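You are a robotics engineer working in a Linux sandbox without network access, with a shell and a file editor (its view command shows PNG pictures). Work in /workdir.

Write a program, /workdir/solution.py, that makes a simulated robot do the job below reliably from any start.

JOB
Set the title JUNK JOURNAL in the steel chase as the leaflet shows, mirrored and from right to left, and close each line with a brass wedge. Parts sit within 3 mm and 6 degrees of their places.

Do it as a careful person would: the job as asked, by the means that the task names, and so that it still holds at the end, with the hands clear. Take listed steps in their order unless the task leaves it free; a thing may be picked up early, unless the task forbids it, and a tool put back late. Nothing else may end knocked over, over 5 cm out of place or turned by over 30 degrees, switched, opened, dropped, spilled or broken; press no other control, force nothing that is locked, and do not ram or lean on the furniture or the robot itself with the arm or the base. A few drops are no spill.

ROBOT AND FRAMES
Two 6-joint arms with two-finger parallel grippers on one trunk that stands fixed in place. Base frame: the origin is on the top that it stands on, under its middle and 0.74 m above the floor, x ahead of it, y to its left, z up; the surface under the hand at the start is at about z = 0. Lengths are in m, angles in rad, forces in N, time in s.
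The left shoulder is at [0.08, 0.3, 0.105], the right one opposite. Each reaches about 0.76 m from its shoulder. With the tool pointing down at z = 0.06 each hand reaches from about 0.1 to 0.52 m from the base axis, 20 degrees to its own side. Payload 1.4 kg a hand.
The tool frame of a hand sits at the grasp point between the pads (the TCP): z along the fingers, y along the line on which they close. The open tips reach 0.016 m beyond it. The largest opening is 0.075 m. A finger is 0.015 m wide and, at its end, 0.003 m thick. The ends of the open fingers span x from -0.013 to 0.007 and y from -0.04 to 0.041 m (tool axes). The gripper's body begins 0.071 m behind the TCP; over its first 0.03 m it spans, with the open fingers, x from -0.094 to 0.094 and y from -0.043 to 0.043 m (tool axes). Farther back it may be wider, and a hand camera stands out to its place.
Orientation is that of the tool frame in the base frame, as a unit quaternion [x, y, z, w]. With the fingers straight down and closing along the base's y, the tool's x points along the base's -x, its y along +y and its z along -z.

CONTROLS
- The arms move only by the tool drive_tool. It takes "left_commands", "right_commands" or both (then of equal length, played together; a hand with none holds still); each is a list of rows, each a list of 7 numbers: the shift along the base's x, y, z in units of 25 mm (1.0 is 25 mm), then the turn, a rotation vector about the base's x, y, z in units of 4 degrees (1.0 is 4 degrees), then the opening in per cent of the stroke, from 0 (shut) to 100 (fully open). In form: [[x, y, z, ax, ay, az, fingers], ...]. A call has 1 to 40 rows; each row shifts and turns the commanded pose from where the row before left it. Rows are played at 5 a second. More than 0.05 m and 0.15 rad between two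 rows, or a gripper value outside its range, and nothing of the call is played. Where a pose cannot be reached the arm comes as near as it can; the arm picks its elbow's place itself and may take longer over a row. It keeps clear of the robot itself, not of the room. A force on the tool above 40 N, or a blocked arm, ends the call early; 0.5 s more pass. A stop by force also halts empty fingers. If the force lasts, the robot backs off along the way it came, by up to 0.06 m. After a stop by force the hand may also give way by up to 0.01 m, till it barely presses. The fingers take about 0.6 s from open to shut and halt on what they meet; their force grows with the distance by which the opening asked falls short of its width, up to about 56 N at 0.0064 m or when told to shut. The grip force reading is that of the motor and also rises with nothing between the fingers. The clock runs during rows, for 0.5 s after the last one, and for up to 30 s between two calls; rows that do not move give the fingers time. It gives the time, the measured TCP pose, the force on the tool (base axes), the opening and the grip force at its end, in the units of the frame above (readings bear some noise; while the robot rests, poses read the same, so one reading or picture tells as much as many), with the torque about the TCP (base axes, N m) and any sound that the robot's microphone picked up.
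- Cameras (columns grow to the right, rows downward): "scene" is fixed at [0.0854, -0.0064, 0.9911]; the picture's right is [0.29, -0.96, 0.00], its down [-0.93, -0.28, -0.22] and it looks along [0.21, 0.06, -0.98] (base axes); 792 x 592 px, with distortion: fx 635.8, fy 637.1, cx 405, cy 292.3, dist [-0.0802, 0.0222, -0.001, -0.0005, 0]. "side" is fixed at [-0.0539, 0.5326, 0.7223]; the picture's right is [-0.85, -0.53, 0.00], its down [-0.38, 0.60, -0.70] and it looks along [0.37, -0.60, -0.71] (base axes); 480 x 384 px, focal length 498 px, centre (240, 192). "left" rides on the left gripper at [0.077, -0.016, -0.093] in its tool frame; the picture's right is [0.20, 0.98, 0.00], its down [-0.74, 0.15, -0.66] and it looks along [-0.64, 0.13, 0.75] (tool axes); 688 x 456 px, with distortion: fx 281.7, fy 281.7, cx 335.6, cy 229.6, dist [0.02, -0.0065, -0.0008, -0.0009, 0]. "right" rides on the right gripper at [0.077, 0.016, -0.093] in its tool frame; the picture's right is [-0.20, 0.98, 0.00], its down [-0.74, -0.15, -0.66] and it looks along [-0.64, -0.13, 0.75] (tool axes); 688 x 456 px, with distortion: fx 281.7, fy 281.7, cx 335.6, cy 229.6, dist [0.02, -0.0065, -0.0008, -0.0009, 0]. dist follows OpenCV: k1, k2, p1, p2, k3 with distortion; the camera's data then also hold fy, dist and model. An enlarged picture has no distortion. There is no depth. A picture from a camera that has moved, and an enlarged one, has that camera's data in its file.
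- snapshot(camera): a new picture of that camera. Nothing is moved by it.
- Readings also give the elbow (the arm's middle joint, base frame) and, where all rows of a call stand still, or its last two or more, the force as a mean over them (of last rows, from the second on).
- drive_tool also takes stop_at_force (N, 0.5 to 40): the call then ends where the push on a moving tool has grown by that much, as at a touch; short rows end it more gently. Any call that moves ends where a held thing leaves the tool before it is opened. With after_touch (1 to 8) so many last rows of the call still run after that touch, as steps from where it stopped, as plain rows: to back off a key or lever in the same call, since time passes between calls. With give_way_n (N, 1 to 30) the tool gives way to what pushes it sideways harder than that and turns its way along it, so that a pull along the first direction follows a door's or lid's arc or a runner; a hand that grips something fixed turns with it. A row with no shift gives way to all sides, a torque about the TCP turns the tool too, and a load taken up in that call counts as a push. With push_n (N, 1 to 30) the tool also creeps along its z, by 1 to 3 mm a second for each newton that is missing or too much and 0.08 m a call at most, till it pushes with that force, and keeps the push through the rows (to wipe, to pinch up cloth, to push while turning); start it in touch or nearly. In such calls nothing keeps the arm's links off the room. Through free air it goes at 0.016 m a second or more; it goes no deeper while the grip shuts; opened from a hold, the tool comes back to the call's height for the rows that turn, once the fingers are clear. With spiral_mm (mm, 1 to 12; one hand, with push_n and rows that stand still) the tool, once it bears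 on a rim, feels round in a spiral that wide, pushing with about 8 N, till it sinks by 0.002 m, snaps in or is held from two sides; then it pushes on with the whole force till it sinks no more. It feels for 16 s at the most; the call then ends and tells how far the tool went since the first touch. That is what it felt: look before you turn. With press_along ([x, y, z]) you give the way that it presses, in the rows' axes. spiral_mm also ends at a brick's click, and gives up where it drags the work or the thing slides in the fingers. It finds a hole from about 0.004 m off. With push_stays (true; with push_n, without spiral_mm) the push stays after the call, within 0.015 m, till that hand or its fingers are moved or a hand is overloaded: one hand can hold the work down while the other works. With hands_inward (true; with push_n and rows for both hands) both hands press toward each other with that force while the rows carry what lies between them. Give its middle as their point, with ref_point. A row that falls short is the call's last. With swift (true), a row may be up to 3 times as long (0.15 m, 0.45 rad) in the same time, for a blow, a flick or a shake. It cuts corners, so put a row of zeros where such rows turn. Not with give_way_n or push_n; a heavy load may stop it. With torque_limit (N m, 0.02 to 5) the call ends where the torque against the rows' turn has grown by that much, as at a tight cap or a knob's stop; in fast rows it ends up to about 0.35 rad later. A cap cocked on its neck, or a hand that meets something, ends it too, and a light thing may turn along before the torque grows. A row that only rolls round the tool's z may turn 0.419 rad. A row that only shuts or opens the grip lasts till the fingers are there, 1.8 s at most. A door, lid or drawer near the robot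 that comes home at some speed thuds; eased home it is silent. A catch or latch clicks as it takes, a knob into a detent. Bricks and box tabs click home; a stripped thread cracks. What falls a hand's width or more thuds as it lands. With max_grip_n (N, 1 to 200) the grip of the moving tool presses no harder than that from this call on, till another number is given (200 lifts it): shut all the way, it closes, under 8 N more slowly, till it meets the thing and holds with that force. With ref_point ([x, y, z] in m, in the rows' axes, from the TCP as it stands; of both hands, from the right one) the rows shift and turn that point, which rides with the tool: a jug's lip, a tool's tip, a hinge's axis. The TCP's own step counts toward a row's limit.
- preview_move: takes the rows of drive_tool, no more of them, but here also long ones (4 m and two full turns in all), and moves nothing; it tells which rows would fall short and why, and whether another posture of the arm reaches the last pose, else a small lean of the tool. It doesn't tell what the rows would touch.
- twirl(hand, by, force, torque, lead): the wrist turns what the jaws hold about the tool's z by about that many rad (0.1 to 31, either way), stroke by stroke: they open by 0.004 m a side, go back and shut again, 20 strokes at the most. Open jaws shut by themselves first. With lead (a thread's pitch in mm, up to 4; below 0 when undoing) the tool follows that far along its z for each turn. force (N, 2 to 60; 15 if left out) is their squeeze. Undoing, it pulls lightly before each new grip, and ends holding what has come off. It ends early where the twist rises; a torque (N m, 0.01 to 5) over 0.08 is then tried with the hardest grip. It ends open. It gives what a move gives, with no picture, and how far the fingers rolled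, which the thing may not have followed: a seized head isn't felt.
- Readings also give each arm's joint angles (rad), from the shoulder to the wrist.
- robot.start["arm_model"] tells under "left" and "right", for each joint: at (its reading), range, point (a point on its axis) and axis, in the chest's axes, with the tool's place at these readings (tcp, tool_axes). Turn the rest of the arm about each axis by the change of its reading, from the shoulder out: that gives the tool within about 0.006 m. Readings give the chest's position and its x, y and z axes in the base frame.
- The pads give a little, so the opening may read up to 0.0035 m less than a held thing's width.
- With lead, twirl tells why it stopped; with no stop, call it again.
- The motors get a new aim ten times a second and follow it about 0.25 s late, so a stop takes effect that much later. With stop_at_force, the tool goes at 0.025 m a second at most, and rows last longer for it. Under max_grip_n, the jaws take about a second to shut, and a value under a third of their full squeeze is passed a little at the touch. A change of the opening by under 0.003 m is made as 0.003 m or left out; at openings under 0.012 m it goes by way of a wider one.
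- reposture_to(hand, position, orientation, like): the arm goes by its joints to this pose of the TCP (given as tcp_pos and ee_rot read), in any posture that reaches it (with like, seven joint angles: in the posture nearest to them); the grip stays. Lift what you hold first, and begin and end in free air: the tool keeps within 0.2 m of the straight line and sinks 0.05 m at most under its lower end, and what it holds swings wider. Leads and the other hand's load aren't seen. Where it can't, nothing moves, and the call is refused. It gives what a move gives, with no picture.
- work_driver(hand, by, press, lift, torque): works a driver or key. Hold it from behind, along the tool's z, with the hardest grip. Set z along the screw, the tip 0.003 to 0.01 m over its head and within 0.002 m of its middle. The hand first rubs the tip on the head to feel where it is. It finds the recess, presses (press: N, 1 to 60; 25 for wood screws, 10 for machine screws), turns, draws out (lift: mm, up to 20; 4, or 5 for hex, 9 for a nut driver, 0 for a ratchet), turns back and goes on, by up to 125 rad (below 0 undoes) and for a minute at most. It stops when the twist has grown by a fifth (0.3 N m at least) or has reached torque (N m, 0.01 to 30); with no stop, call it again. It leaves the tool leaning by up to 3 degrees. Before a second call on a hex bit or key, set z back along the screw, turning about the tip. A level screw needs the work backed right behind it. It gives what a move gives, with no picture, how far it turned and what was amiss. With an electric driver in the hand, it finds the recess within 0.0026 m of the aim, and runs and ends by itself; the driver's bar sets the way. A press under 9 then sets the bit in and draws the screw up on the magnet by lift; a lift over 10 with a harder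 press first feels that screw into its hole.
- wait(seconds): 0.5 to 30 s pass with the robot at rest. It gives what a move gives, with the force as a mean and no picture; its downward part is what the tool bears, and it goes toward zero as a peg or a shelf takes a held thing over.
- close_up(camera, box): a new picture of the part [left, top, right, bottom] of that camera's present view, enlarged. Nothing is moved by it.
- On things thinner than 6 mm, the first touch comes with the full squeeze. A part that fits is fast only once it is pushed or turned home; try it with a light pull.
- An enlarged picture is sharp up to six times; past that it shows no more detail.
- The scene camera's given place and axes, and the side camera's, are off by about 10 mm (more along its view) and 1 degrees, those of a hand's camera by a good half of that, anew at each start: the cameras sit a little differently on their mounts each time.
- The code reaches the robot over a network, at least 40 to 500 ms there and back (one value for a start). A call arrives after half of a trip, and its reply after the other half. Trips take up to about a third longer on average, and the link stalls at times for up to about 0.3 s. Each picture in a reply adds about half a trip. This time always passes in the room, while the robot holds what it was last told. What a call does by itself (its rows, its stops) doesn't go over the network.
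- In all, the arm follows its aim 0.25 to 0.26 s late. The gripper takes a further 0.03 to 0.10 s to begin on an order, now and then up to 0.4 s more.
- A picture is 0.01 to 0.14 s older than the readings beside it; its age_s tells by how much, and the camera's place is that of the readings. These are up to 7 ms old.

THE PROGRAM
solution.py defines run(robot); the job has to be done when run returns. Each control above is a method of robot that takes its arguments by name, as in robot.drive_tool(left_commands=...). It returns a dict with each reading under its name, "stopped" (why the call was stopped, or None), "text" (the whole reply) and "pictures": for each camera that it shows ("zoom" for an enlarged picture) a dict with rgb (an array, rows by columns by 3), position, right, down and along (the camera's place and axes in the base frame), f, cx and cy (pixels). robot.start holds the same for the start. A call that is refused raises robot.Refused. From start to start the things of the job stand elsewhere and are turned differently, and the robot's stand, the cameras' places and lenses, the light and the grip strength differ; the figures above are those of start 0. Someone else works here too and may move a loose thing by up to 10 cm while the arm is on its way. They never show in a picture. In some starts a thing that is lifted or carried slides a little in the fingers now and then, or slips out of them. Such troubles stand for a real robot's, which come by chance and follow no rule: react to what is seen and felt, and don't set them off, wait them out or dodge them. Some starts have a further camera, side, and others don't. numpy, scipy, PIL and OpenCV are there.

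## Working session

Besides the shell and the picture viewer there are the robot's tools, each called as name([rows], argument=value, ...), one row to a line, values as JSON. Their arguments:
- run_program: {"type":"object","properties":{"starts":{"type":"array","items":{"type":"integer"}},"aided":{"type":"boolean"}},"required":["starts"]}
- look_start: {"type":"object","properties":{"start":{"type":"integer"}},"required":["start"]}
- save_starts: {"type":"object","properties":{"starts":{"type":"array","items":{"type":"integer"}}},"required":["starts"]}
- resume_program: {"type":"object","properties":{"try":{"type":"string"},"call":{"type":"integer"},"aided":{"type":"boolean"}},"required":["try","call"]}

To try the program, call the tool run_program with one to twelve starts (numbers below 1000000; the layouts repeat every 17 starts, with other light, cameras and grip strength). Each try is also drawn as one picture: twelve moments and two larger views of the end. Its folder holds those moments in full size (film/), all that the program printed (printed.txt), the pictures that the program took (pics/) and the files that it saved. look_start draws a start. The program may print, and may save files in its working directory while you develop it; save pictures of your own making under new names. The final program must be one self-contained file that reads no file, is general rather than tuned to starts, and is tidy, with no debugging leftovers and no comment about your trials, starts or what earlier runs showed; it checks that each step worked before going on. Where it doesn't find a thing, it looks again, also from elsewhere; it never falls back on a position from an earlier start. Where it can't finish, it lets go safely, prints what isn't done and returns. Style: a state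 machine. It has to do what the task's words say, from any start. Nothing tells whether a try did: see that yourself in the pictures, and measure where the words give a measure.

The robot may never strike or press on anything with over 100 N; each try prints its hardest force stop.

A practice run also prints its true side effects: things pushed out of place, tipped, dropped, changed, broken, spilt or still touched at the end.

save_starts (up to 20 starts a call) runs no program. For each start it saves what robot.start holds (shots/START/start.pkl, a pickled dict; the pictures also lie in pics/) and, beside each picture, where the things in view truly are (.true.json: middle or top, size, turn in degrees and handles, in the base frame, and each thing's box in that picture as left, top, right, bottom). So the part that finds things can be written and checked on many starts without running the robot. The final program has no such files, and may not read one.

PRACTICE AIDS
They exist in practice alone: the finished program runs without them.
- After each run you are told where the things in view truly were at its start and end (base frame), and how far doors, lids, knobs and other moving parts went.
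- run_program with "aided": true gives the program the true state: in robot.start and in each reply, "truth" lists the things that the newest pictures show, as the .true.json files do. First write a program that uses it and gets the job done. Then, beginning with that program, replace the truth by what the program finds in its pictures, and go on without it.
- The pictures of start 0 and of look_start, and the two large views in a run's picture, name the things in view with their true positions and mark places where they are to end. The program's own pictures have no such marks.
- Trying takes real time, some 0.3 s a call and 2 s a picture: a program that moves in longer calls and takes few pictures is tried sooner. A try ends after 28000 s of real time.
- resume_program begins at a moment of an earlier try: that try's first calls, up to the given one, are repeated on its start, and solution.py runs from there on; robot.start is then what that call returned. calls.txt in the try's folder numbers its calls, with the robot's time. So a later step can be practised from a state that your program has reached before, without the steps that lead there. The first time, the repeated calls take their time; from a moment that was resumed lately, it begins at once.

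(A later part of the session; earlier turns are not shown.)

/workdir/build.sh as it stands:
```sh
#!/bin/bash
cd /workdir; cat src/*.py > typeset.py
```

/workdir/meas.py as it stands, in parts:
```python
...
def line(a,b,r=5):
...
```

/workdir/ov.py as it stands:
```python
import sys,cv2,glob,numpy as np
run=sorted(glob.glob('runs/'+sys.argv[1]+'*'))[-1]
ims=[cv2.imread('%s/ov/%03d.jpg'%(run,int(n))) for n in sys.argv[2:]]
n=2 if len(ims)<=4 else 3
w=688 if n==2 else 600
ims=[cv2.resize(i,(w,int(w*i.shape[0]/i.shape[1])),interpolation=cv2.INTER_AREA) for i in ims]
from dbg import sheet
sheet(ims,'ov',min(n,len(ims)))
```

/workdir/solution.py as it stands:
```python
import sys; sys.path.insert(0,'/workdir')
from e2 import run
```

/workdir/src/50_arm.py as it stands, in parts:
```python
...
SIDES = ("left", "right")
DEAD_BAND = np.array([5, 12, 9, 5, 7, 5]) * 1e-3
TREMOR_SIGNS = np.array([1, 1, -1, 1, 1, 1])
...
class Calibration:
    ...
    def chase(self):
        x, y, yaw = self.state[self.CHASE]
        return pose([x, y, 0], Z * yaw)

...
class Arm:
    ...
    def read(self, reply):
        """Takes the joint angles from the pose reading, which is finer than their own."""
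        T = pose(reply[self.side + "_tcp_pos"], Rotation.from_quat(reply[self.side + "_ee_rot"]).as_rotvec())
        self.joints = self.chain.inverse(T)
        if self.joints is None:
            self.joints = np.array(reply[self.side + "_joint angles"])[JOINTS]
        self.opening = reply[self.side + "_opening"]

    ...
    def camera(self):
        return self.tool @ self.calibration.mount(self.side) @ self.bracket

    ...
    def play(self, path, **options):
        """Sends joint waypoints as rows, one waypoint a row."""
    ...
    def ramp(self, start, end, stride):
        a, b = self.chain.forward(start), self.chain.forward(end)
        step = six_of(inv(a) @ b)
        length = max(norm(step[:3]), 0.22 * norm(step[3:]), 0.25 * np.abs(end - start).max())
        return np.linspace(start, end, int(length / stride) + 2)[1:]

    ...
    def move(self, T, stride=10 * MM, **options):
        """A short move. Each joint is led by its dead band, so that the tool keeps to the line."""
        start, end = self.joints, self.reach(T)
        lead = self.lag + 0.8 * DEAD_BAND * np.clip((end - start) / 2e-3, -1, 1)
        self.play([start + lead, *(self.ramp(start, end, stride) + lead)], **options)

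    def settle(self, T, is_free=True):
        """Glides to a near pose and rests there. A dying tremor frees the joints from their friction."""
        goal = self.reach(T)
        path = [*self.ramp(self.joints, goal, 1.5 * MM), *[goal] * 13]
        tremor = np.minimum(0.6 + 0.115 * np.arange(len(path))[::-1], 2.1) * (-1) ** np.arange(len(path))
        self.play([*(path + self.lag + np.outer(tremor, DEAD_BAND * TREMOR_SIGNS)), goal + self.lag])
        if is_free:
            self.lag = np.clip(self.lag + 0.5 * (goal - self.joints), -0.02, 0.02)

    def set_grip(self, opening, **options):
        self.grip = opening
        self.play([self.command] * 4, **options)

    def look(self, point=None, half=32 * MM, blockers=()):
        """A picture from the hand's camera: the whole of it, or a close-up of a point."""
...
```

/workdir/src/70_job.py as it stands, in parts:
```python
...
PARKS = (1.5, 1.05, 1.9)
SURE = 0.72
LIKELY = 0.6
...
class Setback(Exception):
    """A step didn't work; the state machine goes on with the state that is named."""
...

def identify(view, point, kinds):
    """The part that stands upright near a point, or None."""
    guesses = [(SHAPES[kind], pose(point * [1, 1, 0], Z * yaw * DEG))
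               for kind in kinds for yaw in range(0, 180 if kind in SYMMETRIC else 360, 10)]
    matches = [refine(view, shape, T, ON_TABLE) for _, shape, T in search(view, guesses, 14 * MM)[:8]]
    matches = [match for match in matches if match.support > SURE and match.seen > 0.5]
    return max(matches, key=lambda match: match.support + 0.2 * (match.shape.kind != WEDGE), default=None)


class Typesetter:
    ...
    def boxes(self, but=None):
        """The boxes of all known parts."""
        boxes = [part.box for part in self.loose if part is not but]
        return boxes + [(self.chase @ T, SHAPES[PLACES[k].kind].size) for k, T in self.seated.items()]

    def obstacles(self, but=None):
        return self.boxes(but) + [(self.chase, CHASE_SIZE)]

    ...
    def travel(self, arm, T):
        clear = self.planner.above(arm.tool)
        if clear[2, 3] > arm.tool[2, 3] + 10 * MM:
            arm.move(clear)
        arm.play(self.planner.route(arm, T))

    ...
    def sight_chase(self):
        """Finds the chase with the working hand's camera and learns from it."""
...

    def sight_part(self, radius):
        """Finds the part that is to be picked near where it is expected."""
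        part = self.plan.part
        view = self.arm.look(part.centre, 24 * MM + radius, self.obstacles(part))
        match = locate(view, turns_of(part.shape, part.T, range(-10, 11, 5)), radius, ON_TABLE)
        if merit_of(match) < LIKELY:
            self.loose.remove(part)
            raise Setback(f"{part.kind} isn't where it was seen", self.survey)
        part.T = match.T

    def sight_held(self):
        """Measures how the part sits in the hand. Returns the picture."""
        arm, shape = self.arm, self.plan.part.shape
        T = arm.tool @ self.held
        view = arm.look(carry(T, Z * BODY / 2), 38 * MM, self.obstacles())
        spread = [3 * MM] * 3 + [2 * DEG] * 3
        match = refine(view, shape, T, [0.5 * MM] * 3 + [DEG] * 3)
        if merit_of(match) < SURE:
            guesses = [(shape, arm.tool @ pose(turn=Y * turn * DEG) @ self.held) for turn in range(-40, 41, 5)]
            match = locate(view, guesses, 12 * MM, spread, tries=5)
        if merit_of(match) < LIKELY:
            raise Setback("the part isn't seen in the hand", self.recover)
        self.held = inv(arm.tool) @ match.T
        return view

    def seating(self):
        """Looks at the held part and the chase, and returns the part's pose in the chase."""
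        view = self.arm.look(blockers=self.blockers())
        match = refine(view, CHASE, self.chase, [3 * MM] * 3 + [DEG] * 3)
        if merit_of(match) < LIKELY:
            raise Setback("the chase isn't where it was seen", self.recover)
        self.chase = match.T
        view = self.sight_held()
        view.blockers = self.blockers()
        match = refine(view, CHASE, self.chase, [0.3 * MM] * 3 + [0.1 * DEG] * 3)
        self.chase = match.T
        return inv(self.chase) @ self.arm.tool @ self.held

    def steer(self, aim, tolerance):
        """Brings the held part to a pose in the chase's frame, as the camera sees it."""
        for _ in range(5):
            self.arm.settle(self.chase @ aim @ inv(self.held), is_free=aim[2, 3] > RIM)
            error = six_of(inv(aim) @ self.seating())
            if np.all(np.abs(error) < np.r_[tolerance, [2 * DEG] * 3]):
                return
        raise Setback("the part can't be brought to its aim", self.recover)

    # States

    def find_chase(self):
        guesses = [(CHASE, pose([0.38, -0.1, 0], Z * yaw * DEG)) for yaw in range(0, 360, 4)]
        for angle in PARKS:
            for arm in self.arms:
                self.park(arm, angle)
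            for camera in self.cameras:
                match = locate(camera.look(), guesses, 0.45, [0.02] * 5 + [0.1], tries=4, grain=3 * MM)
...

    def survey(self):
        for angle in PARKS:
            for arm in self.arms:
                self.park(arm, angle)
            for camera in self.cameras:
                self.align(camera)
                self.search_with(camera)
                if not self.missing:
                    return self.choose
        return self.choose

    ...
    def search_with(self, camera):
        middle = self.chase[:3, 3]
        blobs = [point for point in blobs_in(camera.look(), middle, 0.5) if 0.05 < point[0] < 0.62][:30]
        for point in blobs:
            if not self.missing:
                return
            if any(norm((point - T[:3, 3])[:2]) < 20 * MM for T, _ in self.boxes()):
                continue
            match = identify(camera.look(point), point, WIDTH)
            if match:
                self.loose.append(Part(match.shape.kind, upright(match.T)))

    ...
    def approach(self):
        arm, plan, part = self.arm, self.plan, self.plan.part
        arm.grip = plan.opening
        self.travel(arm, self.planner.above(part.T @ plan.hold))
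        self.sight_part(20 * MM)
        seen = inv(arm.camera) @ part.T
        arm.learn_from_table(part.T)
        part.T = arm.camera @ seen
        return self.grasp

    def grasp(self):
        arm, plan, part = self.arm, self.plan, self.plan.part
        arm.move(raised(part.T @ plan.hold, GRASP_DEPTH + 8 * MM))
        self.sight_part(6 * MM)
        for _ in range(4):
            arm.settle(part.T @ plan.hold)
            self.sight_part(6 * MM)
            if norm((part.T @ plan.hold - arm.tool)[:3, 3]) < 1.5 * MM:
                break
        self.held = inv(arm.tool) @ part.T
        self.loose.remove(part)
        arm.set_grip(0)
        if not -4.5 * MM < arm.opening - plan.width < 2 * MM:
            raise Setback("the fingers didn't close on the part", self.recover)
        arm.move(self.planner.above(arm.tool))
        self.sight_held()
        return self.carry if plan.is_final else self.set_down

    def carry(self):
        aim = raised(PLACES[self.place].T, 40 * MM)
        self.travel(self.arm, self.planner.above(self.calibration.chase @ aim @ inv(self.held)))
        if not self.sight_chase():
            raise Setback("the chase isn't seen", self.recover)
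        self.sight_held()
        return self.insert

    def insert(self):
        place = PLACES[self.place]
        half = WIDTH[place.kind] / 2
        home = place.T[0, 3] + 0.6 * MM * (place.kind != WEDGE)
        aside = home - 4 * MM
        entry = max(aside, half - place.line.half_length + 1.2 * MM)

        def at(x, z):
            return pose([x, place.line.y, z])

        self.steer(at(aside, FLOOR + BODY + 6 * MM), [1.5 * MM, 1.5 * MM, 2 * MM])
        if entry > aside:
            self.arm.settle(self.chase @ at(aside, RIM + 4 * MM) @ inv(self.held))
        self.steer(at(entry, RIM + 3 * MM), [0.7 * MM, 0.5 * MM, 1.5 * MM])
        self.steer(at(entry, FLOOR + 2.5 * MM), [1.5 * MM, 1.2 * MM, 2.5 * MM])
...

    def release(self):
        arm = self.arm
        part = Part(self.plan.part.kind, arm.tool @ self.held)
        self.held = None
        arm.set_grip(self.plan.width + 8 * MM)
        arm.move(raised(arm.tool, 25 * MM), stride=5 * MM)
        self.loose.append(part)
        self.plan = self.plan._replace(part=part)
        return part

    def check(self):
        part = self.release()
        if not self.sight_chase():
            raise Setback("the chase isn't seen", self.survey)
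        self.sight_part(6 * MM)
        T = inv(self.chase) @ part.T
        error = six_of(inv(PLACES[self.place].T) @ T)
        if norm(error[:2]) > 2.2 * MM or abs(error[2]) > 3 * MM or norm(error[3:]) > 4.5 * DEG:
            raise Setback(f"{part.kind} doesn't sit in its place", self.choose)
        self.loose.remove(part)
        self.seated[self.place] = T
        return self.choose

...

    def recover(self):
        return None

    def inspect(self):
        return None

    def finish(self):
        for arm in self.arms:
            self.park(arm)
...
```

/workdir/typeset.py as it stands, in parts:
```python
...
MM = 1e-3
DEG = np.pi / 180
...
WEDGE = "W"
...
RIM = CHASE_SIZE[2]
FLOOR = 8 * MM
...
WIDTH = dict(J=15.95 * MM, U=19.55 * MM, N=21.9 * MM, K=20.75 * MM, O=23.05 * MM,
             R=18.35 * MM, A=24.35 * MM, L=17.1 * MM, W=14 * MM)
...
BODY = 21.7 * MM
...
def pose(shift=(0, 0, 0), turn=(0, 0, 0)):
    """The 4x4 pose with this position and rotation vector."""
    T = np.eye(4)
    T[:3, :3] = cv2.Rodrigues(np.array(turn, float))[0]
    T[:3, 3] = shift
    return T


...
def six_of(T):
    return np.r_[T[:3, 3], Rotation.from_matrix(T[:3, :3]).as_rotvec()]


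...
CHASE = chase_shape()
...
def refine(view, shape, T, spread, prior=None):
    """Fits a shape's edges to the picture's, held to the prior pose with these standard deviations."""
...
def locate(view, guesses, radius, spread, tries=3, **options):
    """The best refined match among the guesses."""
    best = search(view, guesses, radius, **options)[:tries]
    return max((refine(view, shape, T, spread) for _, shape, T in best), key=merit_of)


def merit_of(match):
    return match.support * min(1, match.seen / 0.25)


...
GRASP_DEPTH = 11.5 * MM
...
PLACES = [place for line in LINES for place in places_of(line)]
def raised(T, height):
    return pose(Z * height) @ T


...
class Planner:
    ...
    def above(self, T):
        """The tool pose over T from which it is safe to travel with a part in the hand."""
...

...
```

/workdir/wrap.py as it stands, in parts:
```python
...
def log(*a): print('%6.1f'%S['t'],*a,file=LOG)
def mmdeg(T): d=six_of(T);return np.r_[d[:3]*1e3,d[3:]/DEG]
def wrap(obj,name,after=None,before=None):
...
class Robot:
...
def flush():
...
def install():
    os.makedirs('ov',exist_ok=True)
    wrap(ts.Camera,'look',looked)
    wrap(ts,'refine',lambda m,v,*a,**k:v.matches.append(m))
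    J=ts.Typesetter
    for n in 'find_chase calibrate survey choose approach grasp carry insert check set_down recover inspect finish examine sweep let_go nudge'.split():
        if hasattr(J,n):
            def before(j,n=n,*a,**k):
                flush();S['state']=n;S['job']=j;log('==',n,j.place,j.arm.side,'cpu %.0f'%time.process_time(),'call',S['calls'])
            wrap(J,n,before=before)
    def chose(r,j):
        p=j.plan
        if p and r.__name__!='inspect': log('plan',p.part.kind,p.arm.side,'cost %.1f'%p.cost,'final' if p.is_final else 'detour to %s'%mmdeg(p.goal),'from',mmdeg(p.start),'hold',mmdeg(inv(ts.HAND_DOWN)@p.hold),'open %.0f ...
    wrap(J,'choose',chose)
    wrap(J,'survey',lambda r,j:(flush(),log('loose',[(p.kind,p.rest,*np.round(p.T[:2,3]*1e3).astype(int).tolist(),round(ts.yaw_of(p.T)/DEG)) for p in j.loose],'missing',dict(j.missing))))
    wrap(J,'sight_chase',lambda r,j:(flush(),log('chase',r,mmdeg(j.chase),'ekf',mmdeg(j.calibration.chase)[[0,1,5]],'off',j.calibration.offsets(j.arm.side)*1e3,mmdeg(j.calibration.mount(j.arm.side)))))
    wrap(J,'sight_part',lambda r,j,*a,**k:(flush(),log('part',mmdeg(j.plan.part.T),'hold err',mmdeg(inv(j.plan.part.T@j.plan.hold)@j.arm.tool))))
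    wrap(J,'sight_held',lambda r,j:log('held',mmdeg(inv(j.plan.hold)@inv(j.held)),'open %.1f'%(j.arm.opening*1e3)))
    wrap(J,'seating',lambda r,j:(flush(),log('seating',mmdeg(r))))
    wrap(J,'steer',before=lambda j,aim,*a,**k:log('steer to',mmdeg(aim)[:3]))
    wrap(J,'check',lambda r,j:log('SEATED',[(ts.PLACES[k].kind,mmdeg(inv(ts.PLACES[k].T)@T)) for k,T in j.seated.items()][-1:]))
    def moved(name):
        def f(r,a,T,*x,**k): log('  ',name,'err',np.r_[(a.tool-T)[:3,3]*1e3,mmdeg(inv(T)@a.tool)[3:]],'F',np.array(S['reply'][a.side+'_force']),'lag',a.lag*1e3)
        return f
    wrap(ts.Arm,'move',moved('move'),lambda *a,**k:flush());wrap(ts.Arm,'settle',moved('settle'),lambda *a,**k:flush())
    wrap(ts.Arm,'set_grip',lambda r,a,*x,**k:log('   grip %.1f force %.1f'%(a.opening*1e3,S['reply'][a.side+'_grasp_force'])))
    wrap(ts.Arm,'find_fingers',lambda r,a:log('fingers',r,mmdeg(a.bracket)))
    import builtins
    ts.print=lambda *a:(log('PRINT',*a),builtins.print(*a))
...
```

```bash
cd /workdir
python - <<'EOF'
p='src/50_arm.py';s=open(p).read()
a=s.index('    def settle');b=s.index('    def set_grip')
s=s[:a]+'''    def settle(self, *poses, is_free=True):
        """Glides through near poses and rests at the last. A dying tremor frees the joints from friction."""
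        stops = [self.joints, *map(self.reach, poses)]
        path = [joints for a, b in zip(stops, stops[1:]) for joints in self.ramp(a, b, 2.5 * MM)]
        path += stops[-1:] * 12
        left = np.arange(len(path))[::-1]
        tremor = np.outer(np.minimum(0.6 + 0.125 * left, 2.1) * (-1) ** left, DEAD_BAND * TREMOR_SIGNS)
        self.play([*(path + tremor + self.lag), stops[-1] + self.lag])
        if is_free:
            self.lag = np.clip(self.lag + 0.4 * (stops[-1] - self.joints), -0.02, 0.02)

'''+s[b:]
s=s.replace("[5, 12, 9, 5, 7, 5]","[5, 12, 11, 5, 7, 5]")
open(p,'w').write(s)

p='src/70_job.py';s=open(p).read()
a=s.index('    def sight_held');b=s.index('    # States')
s=s[:a]+'''    def sight_held(self):
        """Measures how the part sits in the hand. Returns the picture."""
        arm, shape = self.arm, self.plan.part.shape
        T = arm.tool @ self.held
        view = arm.look(carry(T, Z * BODY / 2), 50 * MM, self.obstacles())
        match = refine(view, shape, T, [0.5 * MM] * 3 + [DEG] * 3)
        if merit_of(match) < SURE:
            guesses = [(shape, arm.tool @ pose(turn=Y * turn * DEG) @ self.held) for turn in range(-40, 41, 5)]
            match = max(match, locate(view, guesses, 12 * MM, [3 * MM] * 3 + [2 * DEG] * 3, 5), key=merit_of)
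        if merit_of(match) < LIKELY:
            raise Setback("the part isn't seen in the hand", self.recover)
        self.held = inv(arm.tool) @ match.T
        return view

    def in_chase(self, view, T):
        """Fits the chase to a close-up of a part at T, and returns the part's pose in the chase."""
        view.blockers = self.boxes(self.plan.part) + [(T, self.plan.part.shape.size)]
        match = refine(view, CHASE, self.chase, [1.5 * MM] * 3 + [0.25 * DEG] * 3)
        if match.support < LIKELY:
            raise Setback("the chase isn't where it was seen", self.recover)
        self.chase = match.T
        return inv(self.chase) @ T

    def steer(self, *aims):
        """Glides the held part through poses in the chase's frame. Returns how far off the last it is."""
        self.arm.settle(*(self.chase @ aim @ inv(self.held) for aim in aims), is_free=aims[-1][2, 3] > RIM)
        view = self.sight_held()
        return six_of(inv(aims[-1]) @ self.in_chase(view, self.arm.tool @ self.held))

'''+s[b:]
s=s.replace('''        part.T = match.T

''','''        part.T = match.T
        return view

''',1)
a=s.index('    def grasp');b=s.index('    def release')
s=s[:a]+'''    def grasp(self):
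        arm, plan, part = self.arm, self.plan, self.plan.part
        gate = GRASP_DEPTH + 8 * MM
        arm.move(raised(part.T @ plan.hold, gate))
        if plan.opening < plan.width + 15 * MM:
            arm.settle(raised(part.T @ plan.hold, gate))
            self.sight_part(6 * MM)
        for _ in range(4):
            arm.settle(part.T @ plan.hold)
            self.sight_part(6 * MM)
            if is_within((part.T @ plan.hold - arm.tool)[:3, 3], 1.6, 1.6, 2.2):
                break
        self.held = inv(arm.tool) @ part.T
        self.loose.remove(part)
        arm.set_grip(0)
        if not -4.5 * MM < arm.opening - plan.width < 2 * MM:
            raise Setback("the fingers didn't close on the part", self.recover)
        return self.carry if plan.is_final else self.set_down

    def carry(self):
        aim = pose(-X * ASIDE) @ PLACES[self.place].T
        self.travel(self.arm, self.planner.above(self.calibration.chase @ aim @ inv(self.held)))
        if not self.sight_chase():
            raise Setback("the chase isn't seen", self.recover)
        self.sight_held()
        return self.align_over_slot

    def aim(self, back, z):
        """The held part's place, or a pose `back` from its neighbour as far as the slot allows."""
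        place = PLACES[self.place]
        x = place.T[0, 3] + 0.5 * MM * (place.kind != WEDGE)
        last = (WIDTH[place.kind] / 2 - place.line.half_length + 1.2 * MM) if z < RIM + 5 * MM else -1
        return pose([max(x - back, min(x, last)), place.line.y, z])

    def align_over_slot(self):
        aims = [self.aim(ASIDE, FLOOR + BODY + 8 * MM), self.aim(ASIDE, RIM + 6 * MM)]
        for _ in range(6):
            if is_within(self.steer(*aims, self.aim(ASIDE, RIM + 3.5 * MM)), 1.0, 0.7, 3.5, 2.5, 2.5, 1.5):
                return self.insert
            aims = []
        raise Setback("the part doesn't come in line with the slot", self.recover)

    def insert(self):
        aims = [self.aim(ASIDE, FLOOR + 2 * MM), self.aim(0, FLOOR + 1 * MM)]
        for _ in range(4):
            error = self.steer(*aims, self.aim(0, FLOOR - 1 * MM))
            if is_within(error, 0.9, 1.3, 2.5, 4, 4, 4):
                return self.check
            aims = [self.aim(0, FLOOR + 1 * MM)]
        raise Setback("the part doesn't go home", self.recover)

'''+s[b:]
s=s.replace('''        if not self.sight_chase():
            raise Setback("the chase isn't seen", self.survey)
        self.sight_part(6 * MM)
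        T = inv(self.chase) @ part.T
''','''        view = self.sight_part(6 * MM, 50 * MM)
        T = self.in_chase(view, part.T)
''')
s=s.replace("def sight_part(self, radius):","def sight_part(self, radius, half=32 * MM):").replace("24 * MM + radius, self.obs","half, self.obs").replace("self.sight_part(20 * MM)","self.sight_part(20 * MM, 45 * MM)")
s=s.replace('''        if norm(error[:2]) > 2.2 * MM or abs(error[2]) > 3 * MM or norm(error[3:]) > 4.5 * DEG:''','''        if not is_within(error, 2, 1.6, 2.5, 4, 4, 4):''')
s=s.replace('''def identify(''','''def is_within(error, *limits):
    """Whether an error of position and turn keeps to limits in millimetres and degrees."""
    return all(abs(value) < limit * scale for value, limit, scale in zip(error, limits, [MM] * 3 + [DEG] * 3))


def identify(''')
s=s.replace("SURE = 0.72","ASIDE = 4 * MM\nSURE = 0.72")
s=s.replace('''    def recover(self):
        return None
''','''    def recover(self):
        arm = self.arm
        if self.held is not None and abs(arm.opening - self.plan.width) < 4.5 * MM:
            return self.carry if self.plan.is_final else self.set_down
        self.held = None
        arm.set_grip(max(arm.opening + 6 * MM, 20 * MM))
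        return self.survey
''')
s=s.replace('''    def survey(self):
''','''    def survey(self):
        self.known, self.loose = self.loose, []
''')
s=s.replace('''            match = identify(camera.look(point), point, WIDTH)
            if match:
''','''            known = [part for part in self.known if norm((point - part.centre)[:2]) < 10 * MM]
            match = None if known else identify(camera.look(point), point, WIDTH)
            self.loose += known[:1]
            if match:
''')
open(p,'w').write(s)
p='wrap.py';s=open(p).read()
s=s.replace("carry insert","carry align_over_slot insert")
s=s.replace("wrap(J,'seating',lambda r,j:(flush(),log('seating',mmdeg(r))))","wrap(J,'in_chase',lambda r,j,*a:(flush(),log('seating',mmdeg(r))))")
s=s.replace("before=lambda j,aim,*a,**k:log('steer to',mmdeg(aim)[:3])","before=lambda j,*a,**k:log('steer to',mmdeg(a[-1])[:3])")
s=s.replace("def f(r,a,T,*x,**k): log(","def f(r,a,*x,**k): T=x[0] if name=='move' else x[-1];log(")
open(p,'w').write(s)
EOF
./build.sh; echo "import sys; sys.path.insert(0,'/workdir')
from wrap import run" > solution.py
```

```text
(no output)
```

run_program(starts=[5,0], aided=true)

```text
start 5: the program ran to its end; ended at 304 s after 148 calls; force stops 0; side effects: ty n1 is still touched; picture: runs/017_start5/film.png
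truly, at the start (base frame, m): type chase middle [0.368, -0.001, 0.008], turned -88.0 degrees; letter j block middle [0.104, -0.047, 0.012], turned 118.0 degrees; letter u block middle [0.316, 0.158, 0.012], turned -113.0 degrees; letter n block middle [0.484, -0.028, 0.012], turned -96.0 degrees; letter k block middle [0.276, 0.217, 0.012], turned -41.0 degrees; brass wedge middle [0.252, -0.173, 0.011], turned 99.0 degrees; letter j block middle [0.256, 0.036, 0.012], turned -44.0 degrees; letter o block middle [0.502, 0.092, 0.012], turned -102.0 degrees; letter u block middle [0.443, 0.242, 0.012], turned -61.0 degrees; letter r block middle [0.268, 0.115, 0.012], turned 71.0 degrees; letter n block middle [0.412, -0.201, 0.012], turned -48.0 degrees; letter a block middle [0.502, -0.122, 0.012], turned 73.0 degrees; letter l block middle [0.251, -0.072, 0.012], turned 0.0 degrees; brass wedge middle [0.35, -0.174, 0.011], turned 45.0 degrees; purple ticket pack middle [0.257, 0.395, 0.007], turned -87.0 degrees; green ticket pack middle [0.257, 0.469, 0.007], turned -94.0 degrees
truly, at the end (base frame, m): type chase middle [0.368, -0.001, 0.008], turned -88.0 degrees; letter j block middle [0.104, -0.047, 0.012], turned 118.0 degrees; letter u block middle [0.316, 0.158, 0.012], turned -113.0 degrees; letter n block middle [0.484, -0.028, 0.012], turned -96.0 degrees; letter k block middle [0.276, 0.217, 0.012], turned -41.0 degrees; brass wedge middle [0.252, -0.173, 0.011], turned 99.0 degrees; letter j block middle [0.399, -0.04, 0.019], turned -88.0 degrees; letter o block middle [0.502, 0.092, 0.012], turned -102.0 degrees; letter u block middle [0.398, -0.02, 0.019], turned -88.0 degrees; letter r block middle [0.268, 0.115, 0.012], turned 71.0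 degrees; letter n block middle [0.1, -0.544, 0.114], turned -83.0 degrees; letter a block middle [0.502, -0.122, 0.012], turned 73.0 degrees; letter l block middle [0.251, -0.072, 0.012], turned 0.0 degrees; brass wedge middle [0.35, -0.174, 0.011], turned 45.0 degrees; music section middle [0.05, -0.562, 0.013], turned -89.0 degrees; page rest middle [0.12, -0.562, 0.006], turned -90.0 degrees
insert: the part isn't seen in the hand
carry: the part isn't seen in the hand
carry: the part isn't seen in the hand
carry: the part isn't seen in the hand
carry: the part isn't seen in the hand
carry: the part isn't seen in the hand
carry: the part isn't seen in the hand
carry: the part isn't seen in the hand
carry: the part isn't seen in the hand
carry: the part isn't seen in the hand
carry: the part isn't seen in the hand
carry: the part isn't seen in the hand
Not done: ['N', 'K', 'W', 'J', 'O', 'U', 'R', 'N', 'A', 'L', 'W']
robot time 304 cpu 24 pics 78 calls 148

start 0: the program ran to its end; ended at 535 s after 264 calls; force stops 0; side effects: ty k0 is still touched; picture: runs/017_start0/film.png
truly, at the start (base frame, m): type chase middle [0.361, 0.056, 0.008], turned 1.0 degrees; letter j block middle [0.373, -0.313, 0.012], turned -57.0 degrees; letter u block middle [0.355, 0.183, 0.012], turned -147.0 degrees; letter n block middle [0.397, -0.059, 0.012], turned -43.0 degrees; letter k block middle [0.31, 0.289, 0.012], turned -47.0 degrees; brass wedge middle [0.179, -0.142, 0.011], turned 94.0 degrees; letter j block middle [0.21, 0.116, 0.012], turned 79.0 degrees; letter o block middle [0.373, -0.217, 0.012], turned 9.0 degrees; letter u block middle [0.203, -0.023, 0.012], turned 81.0 degrees; letter r block middle [0.261, 0.28, 0.012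], turned 139.0 degrees; letter n block middle [0.503, 0.004, 0.012], turned 144.0 degrees; letter a block middle [0.455, -0.064, 0.012], turned 63.0 degrees; letter l block middle [0.488, -0.143, 0.012], turned 89.0 degrees; brass wedge middle [0.269, -0.196, 0.011], turned -58.0 degrees; purple ticket pack middle [0.257, 0.345, 0.007], turned -87.0 degrees; green ticket pack middle [0.257, 0.419, 0.007], turned -94.0 degrees
truly, at the end (base frame, m): type chase middle [0.361, 0.056, 0.008], turned 1.0 degrees; letter j block middle [0.4, 0.087, 0.019], turned 1.0 degrees; letter u block middle [0.355, 0.183, 0.012], turned -147.0 degrees; letter n block middle [0.36, 0.086, 0.019], turned -179.0 degrees; letter k block middle [0.082, 0.541, 0.112], turned 87.0 degrees; brass wedge middle [0.179, -0.142, 0.011], turned 94.0 degrees; letter j block middle [0.21, 0.116, 0.012], turned 79.0 degrees; letter o block middle [0.373, -0.217, 0.012], turned 9.0 degrees; letter u block middle [0.382, 0.086, 0.019], turned 1.0 degrees; letter r block middle [0.261, 0.28, 0.012], turned 139.0 degrees; letter n block middle [0.503, 0.004, 0.012], turned 144.0 degrees; letter a block middle [0.455, -0.064, 0.012], turned 63.0 degrees; letter l block middle [0.488, -0.143, 0.012], turned 89.0 degrees; brass wedge middle [0.269, -0.196, 0.011], turned -58.0 degrees; marbled section middle [0.05, -0.524, 0.013], turned -89.0 degrees; music section middle [0.05, -0.612, 0.013], turned -89.0 degrees
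insert: the part isn't seen in the hand
align_over_slot: the part isn't seen in the hand
insert: the part isn't seen in the hand
insert: the part isn't seen in the hand
insert: the part doesn't go home
carry: the part isn't seen in the hand
carry: the part isn't seen in the hand
carry: the part isn't seen in the hand
insert: the part doesn't go home
insert: the part doesn't go home
insert: the part doesn't go home
insert: the part isn't seen in the hand
Not done: ['K', 'W', 'J', 'O', 'U', 'R', 'N', 'A', 'L', 'W']
robot time 535 cpu 38 pics 136 calls 264
```

```bash
cd /workdir; for r in runs/017*; do echo $r; grep "PRINT\|SEATED\|STOP\|SOUND\|Error" $r/log.txt | cut -c1-170; done
```

```text
runs/017_start0
 139.5 SEATED [('J', array([-0.6, -0.4, -1.8, -0.7,  1.4, -0.5]))]
 189.7 SEATED [('U', array([-0.2, -0.1, -1.8, -0.7,  0.8, -0.6]))]
 242.2 SEATED [('N', array([ 0.8,  0. , -1.6,  0.2, -0.3, -0.1]))]
 288.3 PRINT insert: the part isn't seen in the hand
 306.5 PRINT align_over_slot: the part isn't seen in the hand
 326.0 PRINT insert: the part isn't seen in the hand
 346.4 PRINT insert: the part isn't seen in the hand
 387.4 PRINT insert: the part doesn't go home
 390.6 PRINT carry: the part isn't seen in the hand
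 392.4 PRINT carry: the part isn't seen in the hand
 394.2 PRINT carry: the part isn't seen in the hand
 425.8 PRINT insert: the part doesn't go home
 455.8 PRINT insert: the part doesn't go home
 493.3 PRINT insert: the part doesn't go home
 526.1 PRINT insert: the part isn't seen in the hand
 534.6 PRINT Not done: ['K', 'W', 'J', 'O', 'U', 'R', 'N', 'A', 'L', 'W']
runs/017_start5
 106.5 SEATED [('J', array([ 0.3,  0. , -0.2,  0.1,  0.1, -0.3]))]
 195.1 SEATED [('U', array([-0.3,  0.3, -0.8, -0.2,  0.6, -0.1]))]
 271.1 PRINT insert: the part isn't seen in the hand
 274.6 PRINT carry: the part isn't seen in the hand
 276.6 PRINT carry: the part isn't seen in the hand
 278.7 PRINT carry: the part isn't seen in the hand
 280.8 PRINT carry: the part isn't seen in the hand
 282.8 PRINT carry: the part isn't seen in the hand
 284.8 PRINT carry: the part isn't seen in the hand
 286.9 PRINT carry: the part isn't seen in the hand
 288.9 PRINT carry: the part isn't seen in the hand
 290.9 PRINT carry: the part isn't seen in the hand
 293.0 PRINT carry: the part isn't seen in the hand
 295.1 PRINT carry: the part isn't seen in the hand
 303.9 PRINT Not done: ['N', 'K', 'W', 'J', 'O', 'U', 'R', 'N', 'A', 'L', 'W']
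```

```bash
cd /workdir && awk '$1>235 && $1<277' runs/017_start5/log.txt | cut -c1-150; echo; awk '$1>255 && $1<390' runs/017_start0/log.txt | grep -v "settle err"| cut -c1-150
```

```text
 235.6    settle err [-1.8 -1.5 -1.1 -0.2  0.2  0.1] F [-0.9 -0.6  0. ] lag [ 0.6  1.8 -7.8  3.4  0.5 -4.3]
 235.6 held [ 0.7 -0.   1.9 -0.6 -0.3 -0.3] open 24.4
 235.6    pic 52 align_over_slot C 0.92/0.37 N 0.67/0.56 call 103
 235.6 seating [-2.8 26.7 17.8  0.5 -0.2 -0.4]
 235.6 steer to [-3.9 30.  19.5]
 240.6    settle err [-0.3 -0.  -1.2 -0.2  0.4  0.1] F [-1.2 -1.3 -0.8] lag [ 0.2 -1.3 -4.5  0.3 -0.3 -5. ]
 240.6 held [ -1.5  -1.   -1.8  -0.3 -41.1  -0.5] open 24.4
 240.6    pic 53 align_over_slot C 0.93/0.39 N 0.83/0.43 call 105
 240.6 seating [ 18.1  28.9  20.   -0.5 -41.2   0.2]
 240.6 steer to [-3.9 30.  19.5]
 261.5    settle err [ 1.6  0.4  1.1  0.2  0.1 -0.1] F [1.5 1.2 0.6] lag [ 0.1 -2.2 -1.  -1.8 -1.9 -4.7]
 261.5 held [ -1.4  -0.2  -1.8   0.1 -41.3   0. ] open 24.4
 261.5    pic 54 align_over_slot N 0.86/0.33 C 0.73/0.42 call 109
 261.5 seating [-4.9 30.8 20.9 -0.1 -0.2  0.5]
 261.5 steer to [-3.9 30.  19.5]
 265.8    settle err [-0.9  0.1 -0.4 -0.3 -0.1 -0.2] F [-1.   0.5  0.5] lag [ 0.  -2.5 -1.1 -3.1 -0.1 -2.1]
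 265.8 held [ -1.2  -0.3  -0.7   0.1 -41.1   0. ] open 24.4
 265.8    pic 55 align_over_slot C 0.85/0.46 N 0.84/0.37 call 111
 265.8 seating [-4.3 29.6 20.3 -0.2 -0.   0.6]
 265.8 == insert 2 right cpu 17 call 111
 265.8 steer to [ 0.1 30.   7. ]
 271.1    settle err [-0.4 -0.3  0.4 -0.1 -0.1 -0. ] F [-1.3  0.4 -0.9] lag [ 0.  -2.5 -1.1 -3.1 -0.1 -2.1]
 271.1 PRINT insert: the part isn't seen in the hand
 271.1    pic 56 insert N 0.68/0.19 call 113
 271.1 == recover 2 right cpu 17 call 113
 271.1 == carry 2 right cpu 17 call 113
 273.7    move err [ 0.1  0.1 -1.7 -0.   0.  -0.1] F [-0.9  0.2 -1.8] lag [ 0.  -2.5 -1.1 -3.1 -0.1 -2.1]
 274.6    pic 57 carry C 0.85/0.67 call 116
 274.6 chase True [365.1  -9.3  -0.1   0.2   0.1 -90.1] ekf [364.9  -9.9 -90.2] off [-26.3   1.3  13.6  40.4  13.8 -22.4] [-0.3 -0.  -0.  -0.3 -0.1  0
 274.6 PRINT carry: the part isn't seen in the hand
 274.6    pic 58 carry N 0.53/0.58 call 117
 274.6 == recover 2 right cpu 18 call 117
 274.6 == carry 2 right cpu 18 call 117
 276.6    pic 59 carry C 0.85/0.67 call 119
 276.6 chase True [365.1  -9.2   0.    0.1   0.  -90.1] ekf [364.9  -9.8 -90.2] off [-26.6   1.2  14.   40.5  13.9 -22.1] [-0.3 -0.  -0.1 -0.3 -0.1  0
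 276.6 PRINT carry: the part isn't seen in the hand
 276.6    pic 60 carry N 0.53/0.59 call 120
 276.6 == recover 2 right cpu 18 call 120
 276.6 == carry 2 right cpu 18 call 120

 255.1 plan K left cost 0.0 final from [305.9 291.2   0.    0.    0.  -46.4] hold [  3.6   0.  -26.2   0.    0.    0. ] open 41
 255.1 == approach 3 left cpu 22 call 125
 261.0    pic 68 approach K 0.89/1.00 call 127
 261.0 part [304.6 286.4  -0.6   0.1   0.4 -47.3] hold err [  3.1   3.7 -47.9   0.5  -0.1  -1.7]
 261.0 == grasp 3 left cpu 22 call 127
 263.0    move err [-1.4 -0.3 -0.9  0.4  0.1 -0.1] F [0.  0.  1.4] lag [0. 0. 0. 0. 0. 0.]
 268.1    pic 69 grasp K 0.87/1.00 call 130
 268.1 part [304.4 286.4  -0.6  -0.    0.8 -47.3] hold err [ 0.8  0.6  0.1 -0.1 -0.1 -0.1]
 270.1    grip 24.3 force 55.7
 270.1 == carry 3 left cpu 22 call 131
 272.0    move err [-0.1  0.3 -0.4  0.   0.1  0. ] F [-0.6 -1.  -0.8] lag [ 1.4 -1.3  0.8 -1.3 -0.3  0.5]
 276.1    pic 70 carry C 0.93/0.63 call 134
 276.1 chase True [351.7  51.1  -0.3   0.3   0.2   0.5] ekf [352.6  51.3   0.8] off [17.4 -0.6  3.3 17.  19.  26.2] [-0.2 -0.  -0.1  0.4  0.  -0.1]
 276.1 held [ 2.  -0.1 -0.9 -0.2 -1.4 -0. ] open 24.3
 276.1    pic 71 carry K 0.78/0.64 call 135
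 276.1 == align_over_slot 3 left cpu 23 call 135
 276.1 steer to [-25.4  30.   19.5]
 283.1 held [ 1.8 -0.1 -0.7 -0.3 -1.4 -0. ] open 24.3
 283.1    pic 72 align_over_slot K 0.70/0.64 C 0.70/0.31 call 137
 283.1 seating [-26.1  30.3  19.9  -0.2   0.1   0.2]
 283.1 == insert 3 left cpu 23 call 137
 283.1 steer to [-21.4  30.    7. ]
 288.3 PRINT insert: the part isn't seen in the hand
 288.3    pic 73 insert K 0.57/0.52 call 139
 288.3 == recover 3 left cpu 23 call 139
 288.3 == carry 3 left cpu 23 call 139
 290.4    move err [ 0.5 -0.8 -2.8  0.  -0.   0.1] F [ 0.5  0.4 -1.5] lag [ 2.4 -0.6  0.2 -1.2  1.   0.4]
 291.2    pic 74 carry C 0.95/0.61 call 142
 291.2 chase True [353.2  50.    1.1  -0.   -0.1   0.5] ekf [352.8  51.    0.8] off [16.8  0.3  3.8 16.9 19.  26.1] [-0.2 -0.  -0.1  0.4  0.  -0.1]
 291.2 held [ 1.6 -0.1 -0.6 -0.5 -1.2 -0.1] open 24.3
 291.2    pic 75 carry K 0.76/0.64 call 143
 291.2 == align_over_slot 3 left cpu 24 call 143
 291.2 steer to [-25.4  30.   19.5]
 297.6 held [0.2 0.3 0.6 0.7 0.7 0.9] open 24.3
 297.6    pic 76 align_over_slot C 0.76/0.33 K 0.72/0.64 call 145
 297.6 seating [-24.8  27.5  22.3   1.1  -2.1   0.7]
 297.6 steer to [-25.4  30.   19.5]
 302.2 held [-0.7  0.4  2.   0.1  1.   0.2] open 24.3
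 302.2    pic 77 align_over_slot C 0.81/0.32 K 0.67/0.62 call 147
 302.2 seating [-26.5  29.1  21.2  -0.4  -0.7  -1. ]
 302.2 steer to [-25.4  30.   19.5]
 306.5 PRINT align_over_slot: the part isn't seen in the hand
 306.5    pic 78 align_over_slot K 0.58/0.62 call 149
 306.5 == recover 3 left cpu 24 call 149
 306.5 == carry 3 left cpu 24 call 149
 308.7    move err [-0.6  1.2 -1.4 -0.1  0.2 -0.1] F [-1.6  1.2 -1.1] lag [ 0.5  1.  -1.1  0.4  1.2  2.1]
 309.5    pic 79 carry C 0.92/0.60 call 152
 309.5 chase True [352.3  51.8  -0.3   0.3   0.2   0.7] ekf [352.8  51.    0.7] off [16.8 -0.   3.9 15.9 18.7 26.2] [-0.2 -0.  -0.1  0.4 -0.  -0.1]
 309.5 held [0.4 0.3 0.5 0.4 0.4 0.6] open 24.3
 309.5    pic 80 carry K 0.74/0.65 call 153
 309.5 == align_over_slot 3 left cpu 25 call 153
 309.5 steer to [-25.4  30.   19.5]
 316.5 held [0.  0.4 0.9 0.4 0.6 0.5] open 24.3
 316.5    pic 81 align_over_slot C 0.76/0.32 K 0.71/0.63 call 155
 316.5 seating [-25.6  30.6  20.1   0.   -0.6   0.2]
 316.5 == insert 3 left cpu 25 call 155
 316.5 steer to [-21.4  30.    7. ]
 321.8 held [-0.1  0.4  1.1  0.4  0.6  0.4] open 24.3
 321.8    pic 82 insert C 0.78/0.25 K 0.61/0.49 call 157
 321.8 seating [-23.1  30.1   8.5   0.3   0.4  -0.2]
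 321.8 steer to [-21.4  30.    7. ]
 326.0 PRINT insert: the part isn't seen in the hand
 326.0    pic 83 insert K 0.58/0.52 call 159
 326.0 == recover 3 left cpu 25 call 159
 326.0 == carry 3 left cpu 25 call 159
 328.3    move err [ 0.6 -0.3 -3.  -0.   0.2 -0. ] F [ 0.   0.9 -1. ] lag [ 1.2  2.  -1.6  0.2  1.2  0.6]
 329.1    pic 84 carry C 0.93/0.59 call 162
 329.1 chase True [352.5  50.9  -0.    0.3   0.1   0.6] ekf [352.9  50.9   0.7] off [16.4 -0.2  4.  15.2 18.4 25.9] [-0.2  0.  -0.   0.4 -0.  -0.1]
 329.1 held [ 1.7 -0.2 -0.6 -0.7 -1.5 -0. ] open 24.3
 329.1    pic 85 carry K 0.78/0.63 call 163
 329.1 == align_over_slot 3 left cpu 26 call 163
 329.1 steer to [-25.4  30.   19.5]
 336.3 held [-0.5  0.3  1.7  0.2  0.9  0.3] open 24.3
 336.3    pic 86 align_over_slot C 0.77/0.31 K 0.64/0.63 call 165
 336.3 seating [-26.7  29.6  20.9   0.8  -2.6   0.4]
 336.3 steer to [-25.4  30.   19.5]
 341.0 held [0.  0.3 1.  0.4 0.5 0.3] open 24.3
 341.0    pic 87 align_over_slot C 0.73/0.32 K 0.64/0.64 call 167
 341.0 seating [-25.8  29.3  18.7   0.3   0.4  -0.2]
 341.0 == insert 3 left cpu 26 call 167
 341.0 steer to [-21.4  30.    7. ]
 346.4 PRINT insert: the part isn't seen in the hand
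 346.4    pic 88 insert K 0.57/0.53 call 169
 346.4 == recover 3 left cpu 26 call 169
 346.4 == carry 3 left cpu 26 call 169
 348.7    move err [ 1.3 -0.6 -1.9 -0.2  0.2  0. ] F [ 1.  -0.4 -0.9] lag [ 0.6  0.4 -1.4 -0.5  0.9  0.4]
 349.6    pic 89 carry C 0.93/0.60 call 172
 349.6 chase True [352.6  50.6   0.3  -0.1   0.1   0.7] ekf [352.9  50.9   0.7] off [16.4 -0.1  4.  15.  18.6 25.9] [-0.2  0.  -0.   0.4 -0.  -0.1]
 349.6 held [ 1.7 -0.2 -0.6 -0.7 -1.4 -0. ] open 24.3
 349.6    pic 90 carry K 0.75/0.63 call 173
 349.6 == align_over_slot 3 left cpu 27 call 173
 349.6 steer to [-25.4  30.   19.5]
 356.9 held [0.1 0.2 1.  0.3 0.5 0.5] open 24.3
 356.9    pic 91 align_over_slot C 0.78/0.32 K 0.72/0.63 call 175
 356.9 seating [-26.5  28.6  21.4   1.2  -2.1   0.5]
 356.9 steer to [-25.4  30.   19.5]
 361.5 held [-0.1  0.3  1.1  0.5  0.7  0.7] open 24.3
 361.5    pic 92 align_over_slot C 0.85/0.31 K 0.64/0.63 call 177
 361.5 seating [-25.7  29.1  19.5   0.5  -0.3   0.1]
 361.5 steer to [-25.4  30.   19.5]
 365.4 held [-0.1  0.3  1.1  0.4  0.7  0.7] open 24.3
 365.4    pic 93 align_over_slot C 0.82/0.31 K 0.65/0.63 call 179
 365.4 seating [-25.4  29.2  19.5   0.1  -0.1  -0.2]
 365.4 steer to [-25.4  30.   19.5]
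 369.4 held [-0.1  0.4  1.   0.7  0.7  0.8] open 24.3
 369.4    pic 94 align_over_slot C 0.81/0.31 K 0.64/0.63 call 181
 369.4 seating [-25.6  29.9  19.3   0.4  -0.    0. ]
 369.4 == insert 3 left cpu 28 call 181
 369.4 steer to [-21.4  30.    7. ]
 374.5 held [-0.2  0.4  1.2  0.6  0.7  0.5] open 24.3
 374.5    pic 95 insert C 0.88/0.25 K 0.64/0.51 call 183
 374.5 seating [-22.5  29.9   8.9   0.1  -0.1  -0.4]
 374.5 steer to [-21.4  30.    7. ]
 378.7 held [-0.9  0.4  2.2  1.1 -0.1  0.8] open 24.3
 378.7    pic 96 insert C 0.88/0.26 K 0.67/0.51 call 185
 378.7 seating [-23.   30.    9.9   0.5   0.9   0.2]
 378.7 steer to [-21.4  30.    7. ]
 383.2 held [-0.9  0.5  2.3  1.2 -0.2  0.6] open 24.3
 383.2    pic 97 insert C 0.87/0.27 K 0.63/0.51 call 187
 383.2 seating [-22.9  30.   10.   -0.    0.3  -0.1]
 383.2 steer to [-21.4  30.    7. ]
 387.4 held [-3.2  0.8  5.  -1.4 -2.5 -0.8] open 24.3
 387.4    pic 98 insert C 0.87/0.27 K 0.61/0.53 call 189
 387.4 seating [-25.9  28.7  12.8  -2.8   2.4  -1.4]
 387.4 PRINT insert: the part doesn't go home
 387.4 == recover 3 left cpu 29 call 189
 387.4 == carry 3 left cpu 29 call 189
 389.8    move err [ 1.  -0.1 -0.1  0.   0.  -0. ] F [ 0.  -0.4 -0.4] lag [-2.2 -2.8  1.9 -2.1  0.4  0.4]
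```

```bash
cd /workdir && python ov.py 017_start5 50 51 52 53 54 58 && cp pics/ov.png pics/ov1.png && python ov.py 017_start0 69 71 72 76 78 96
```

```text
(no output)
```

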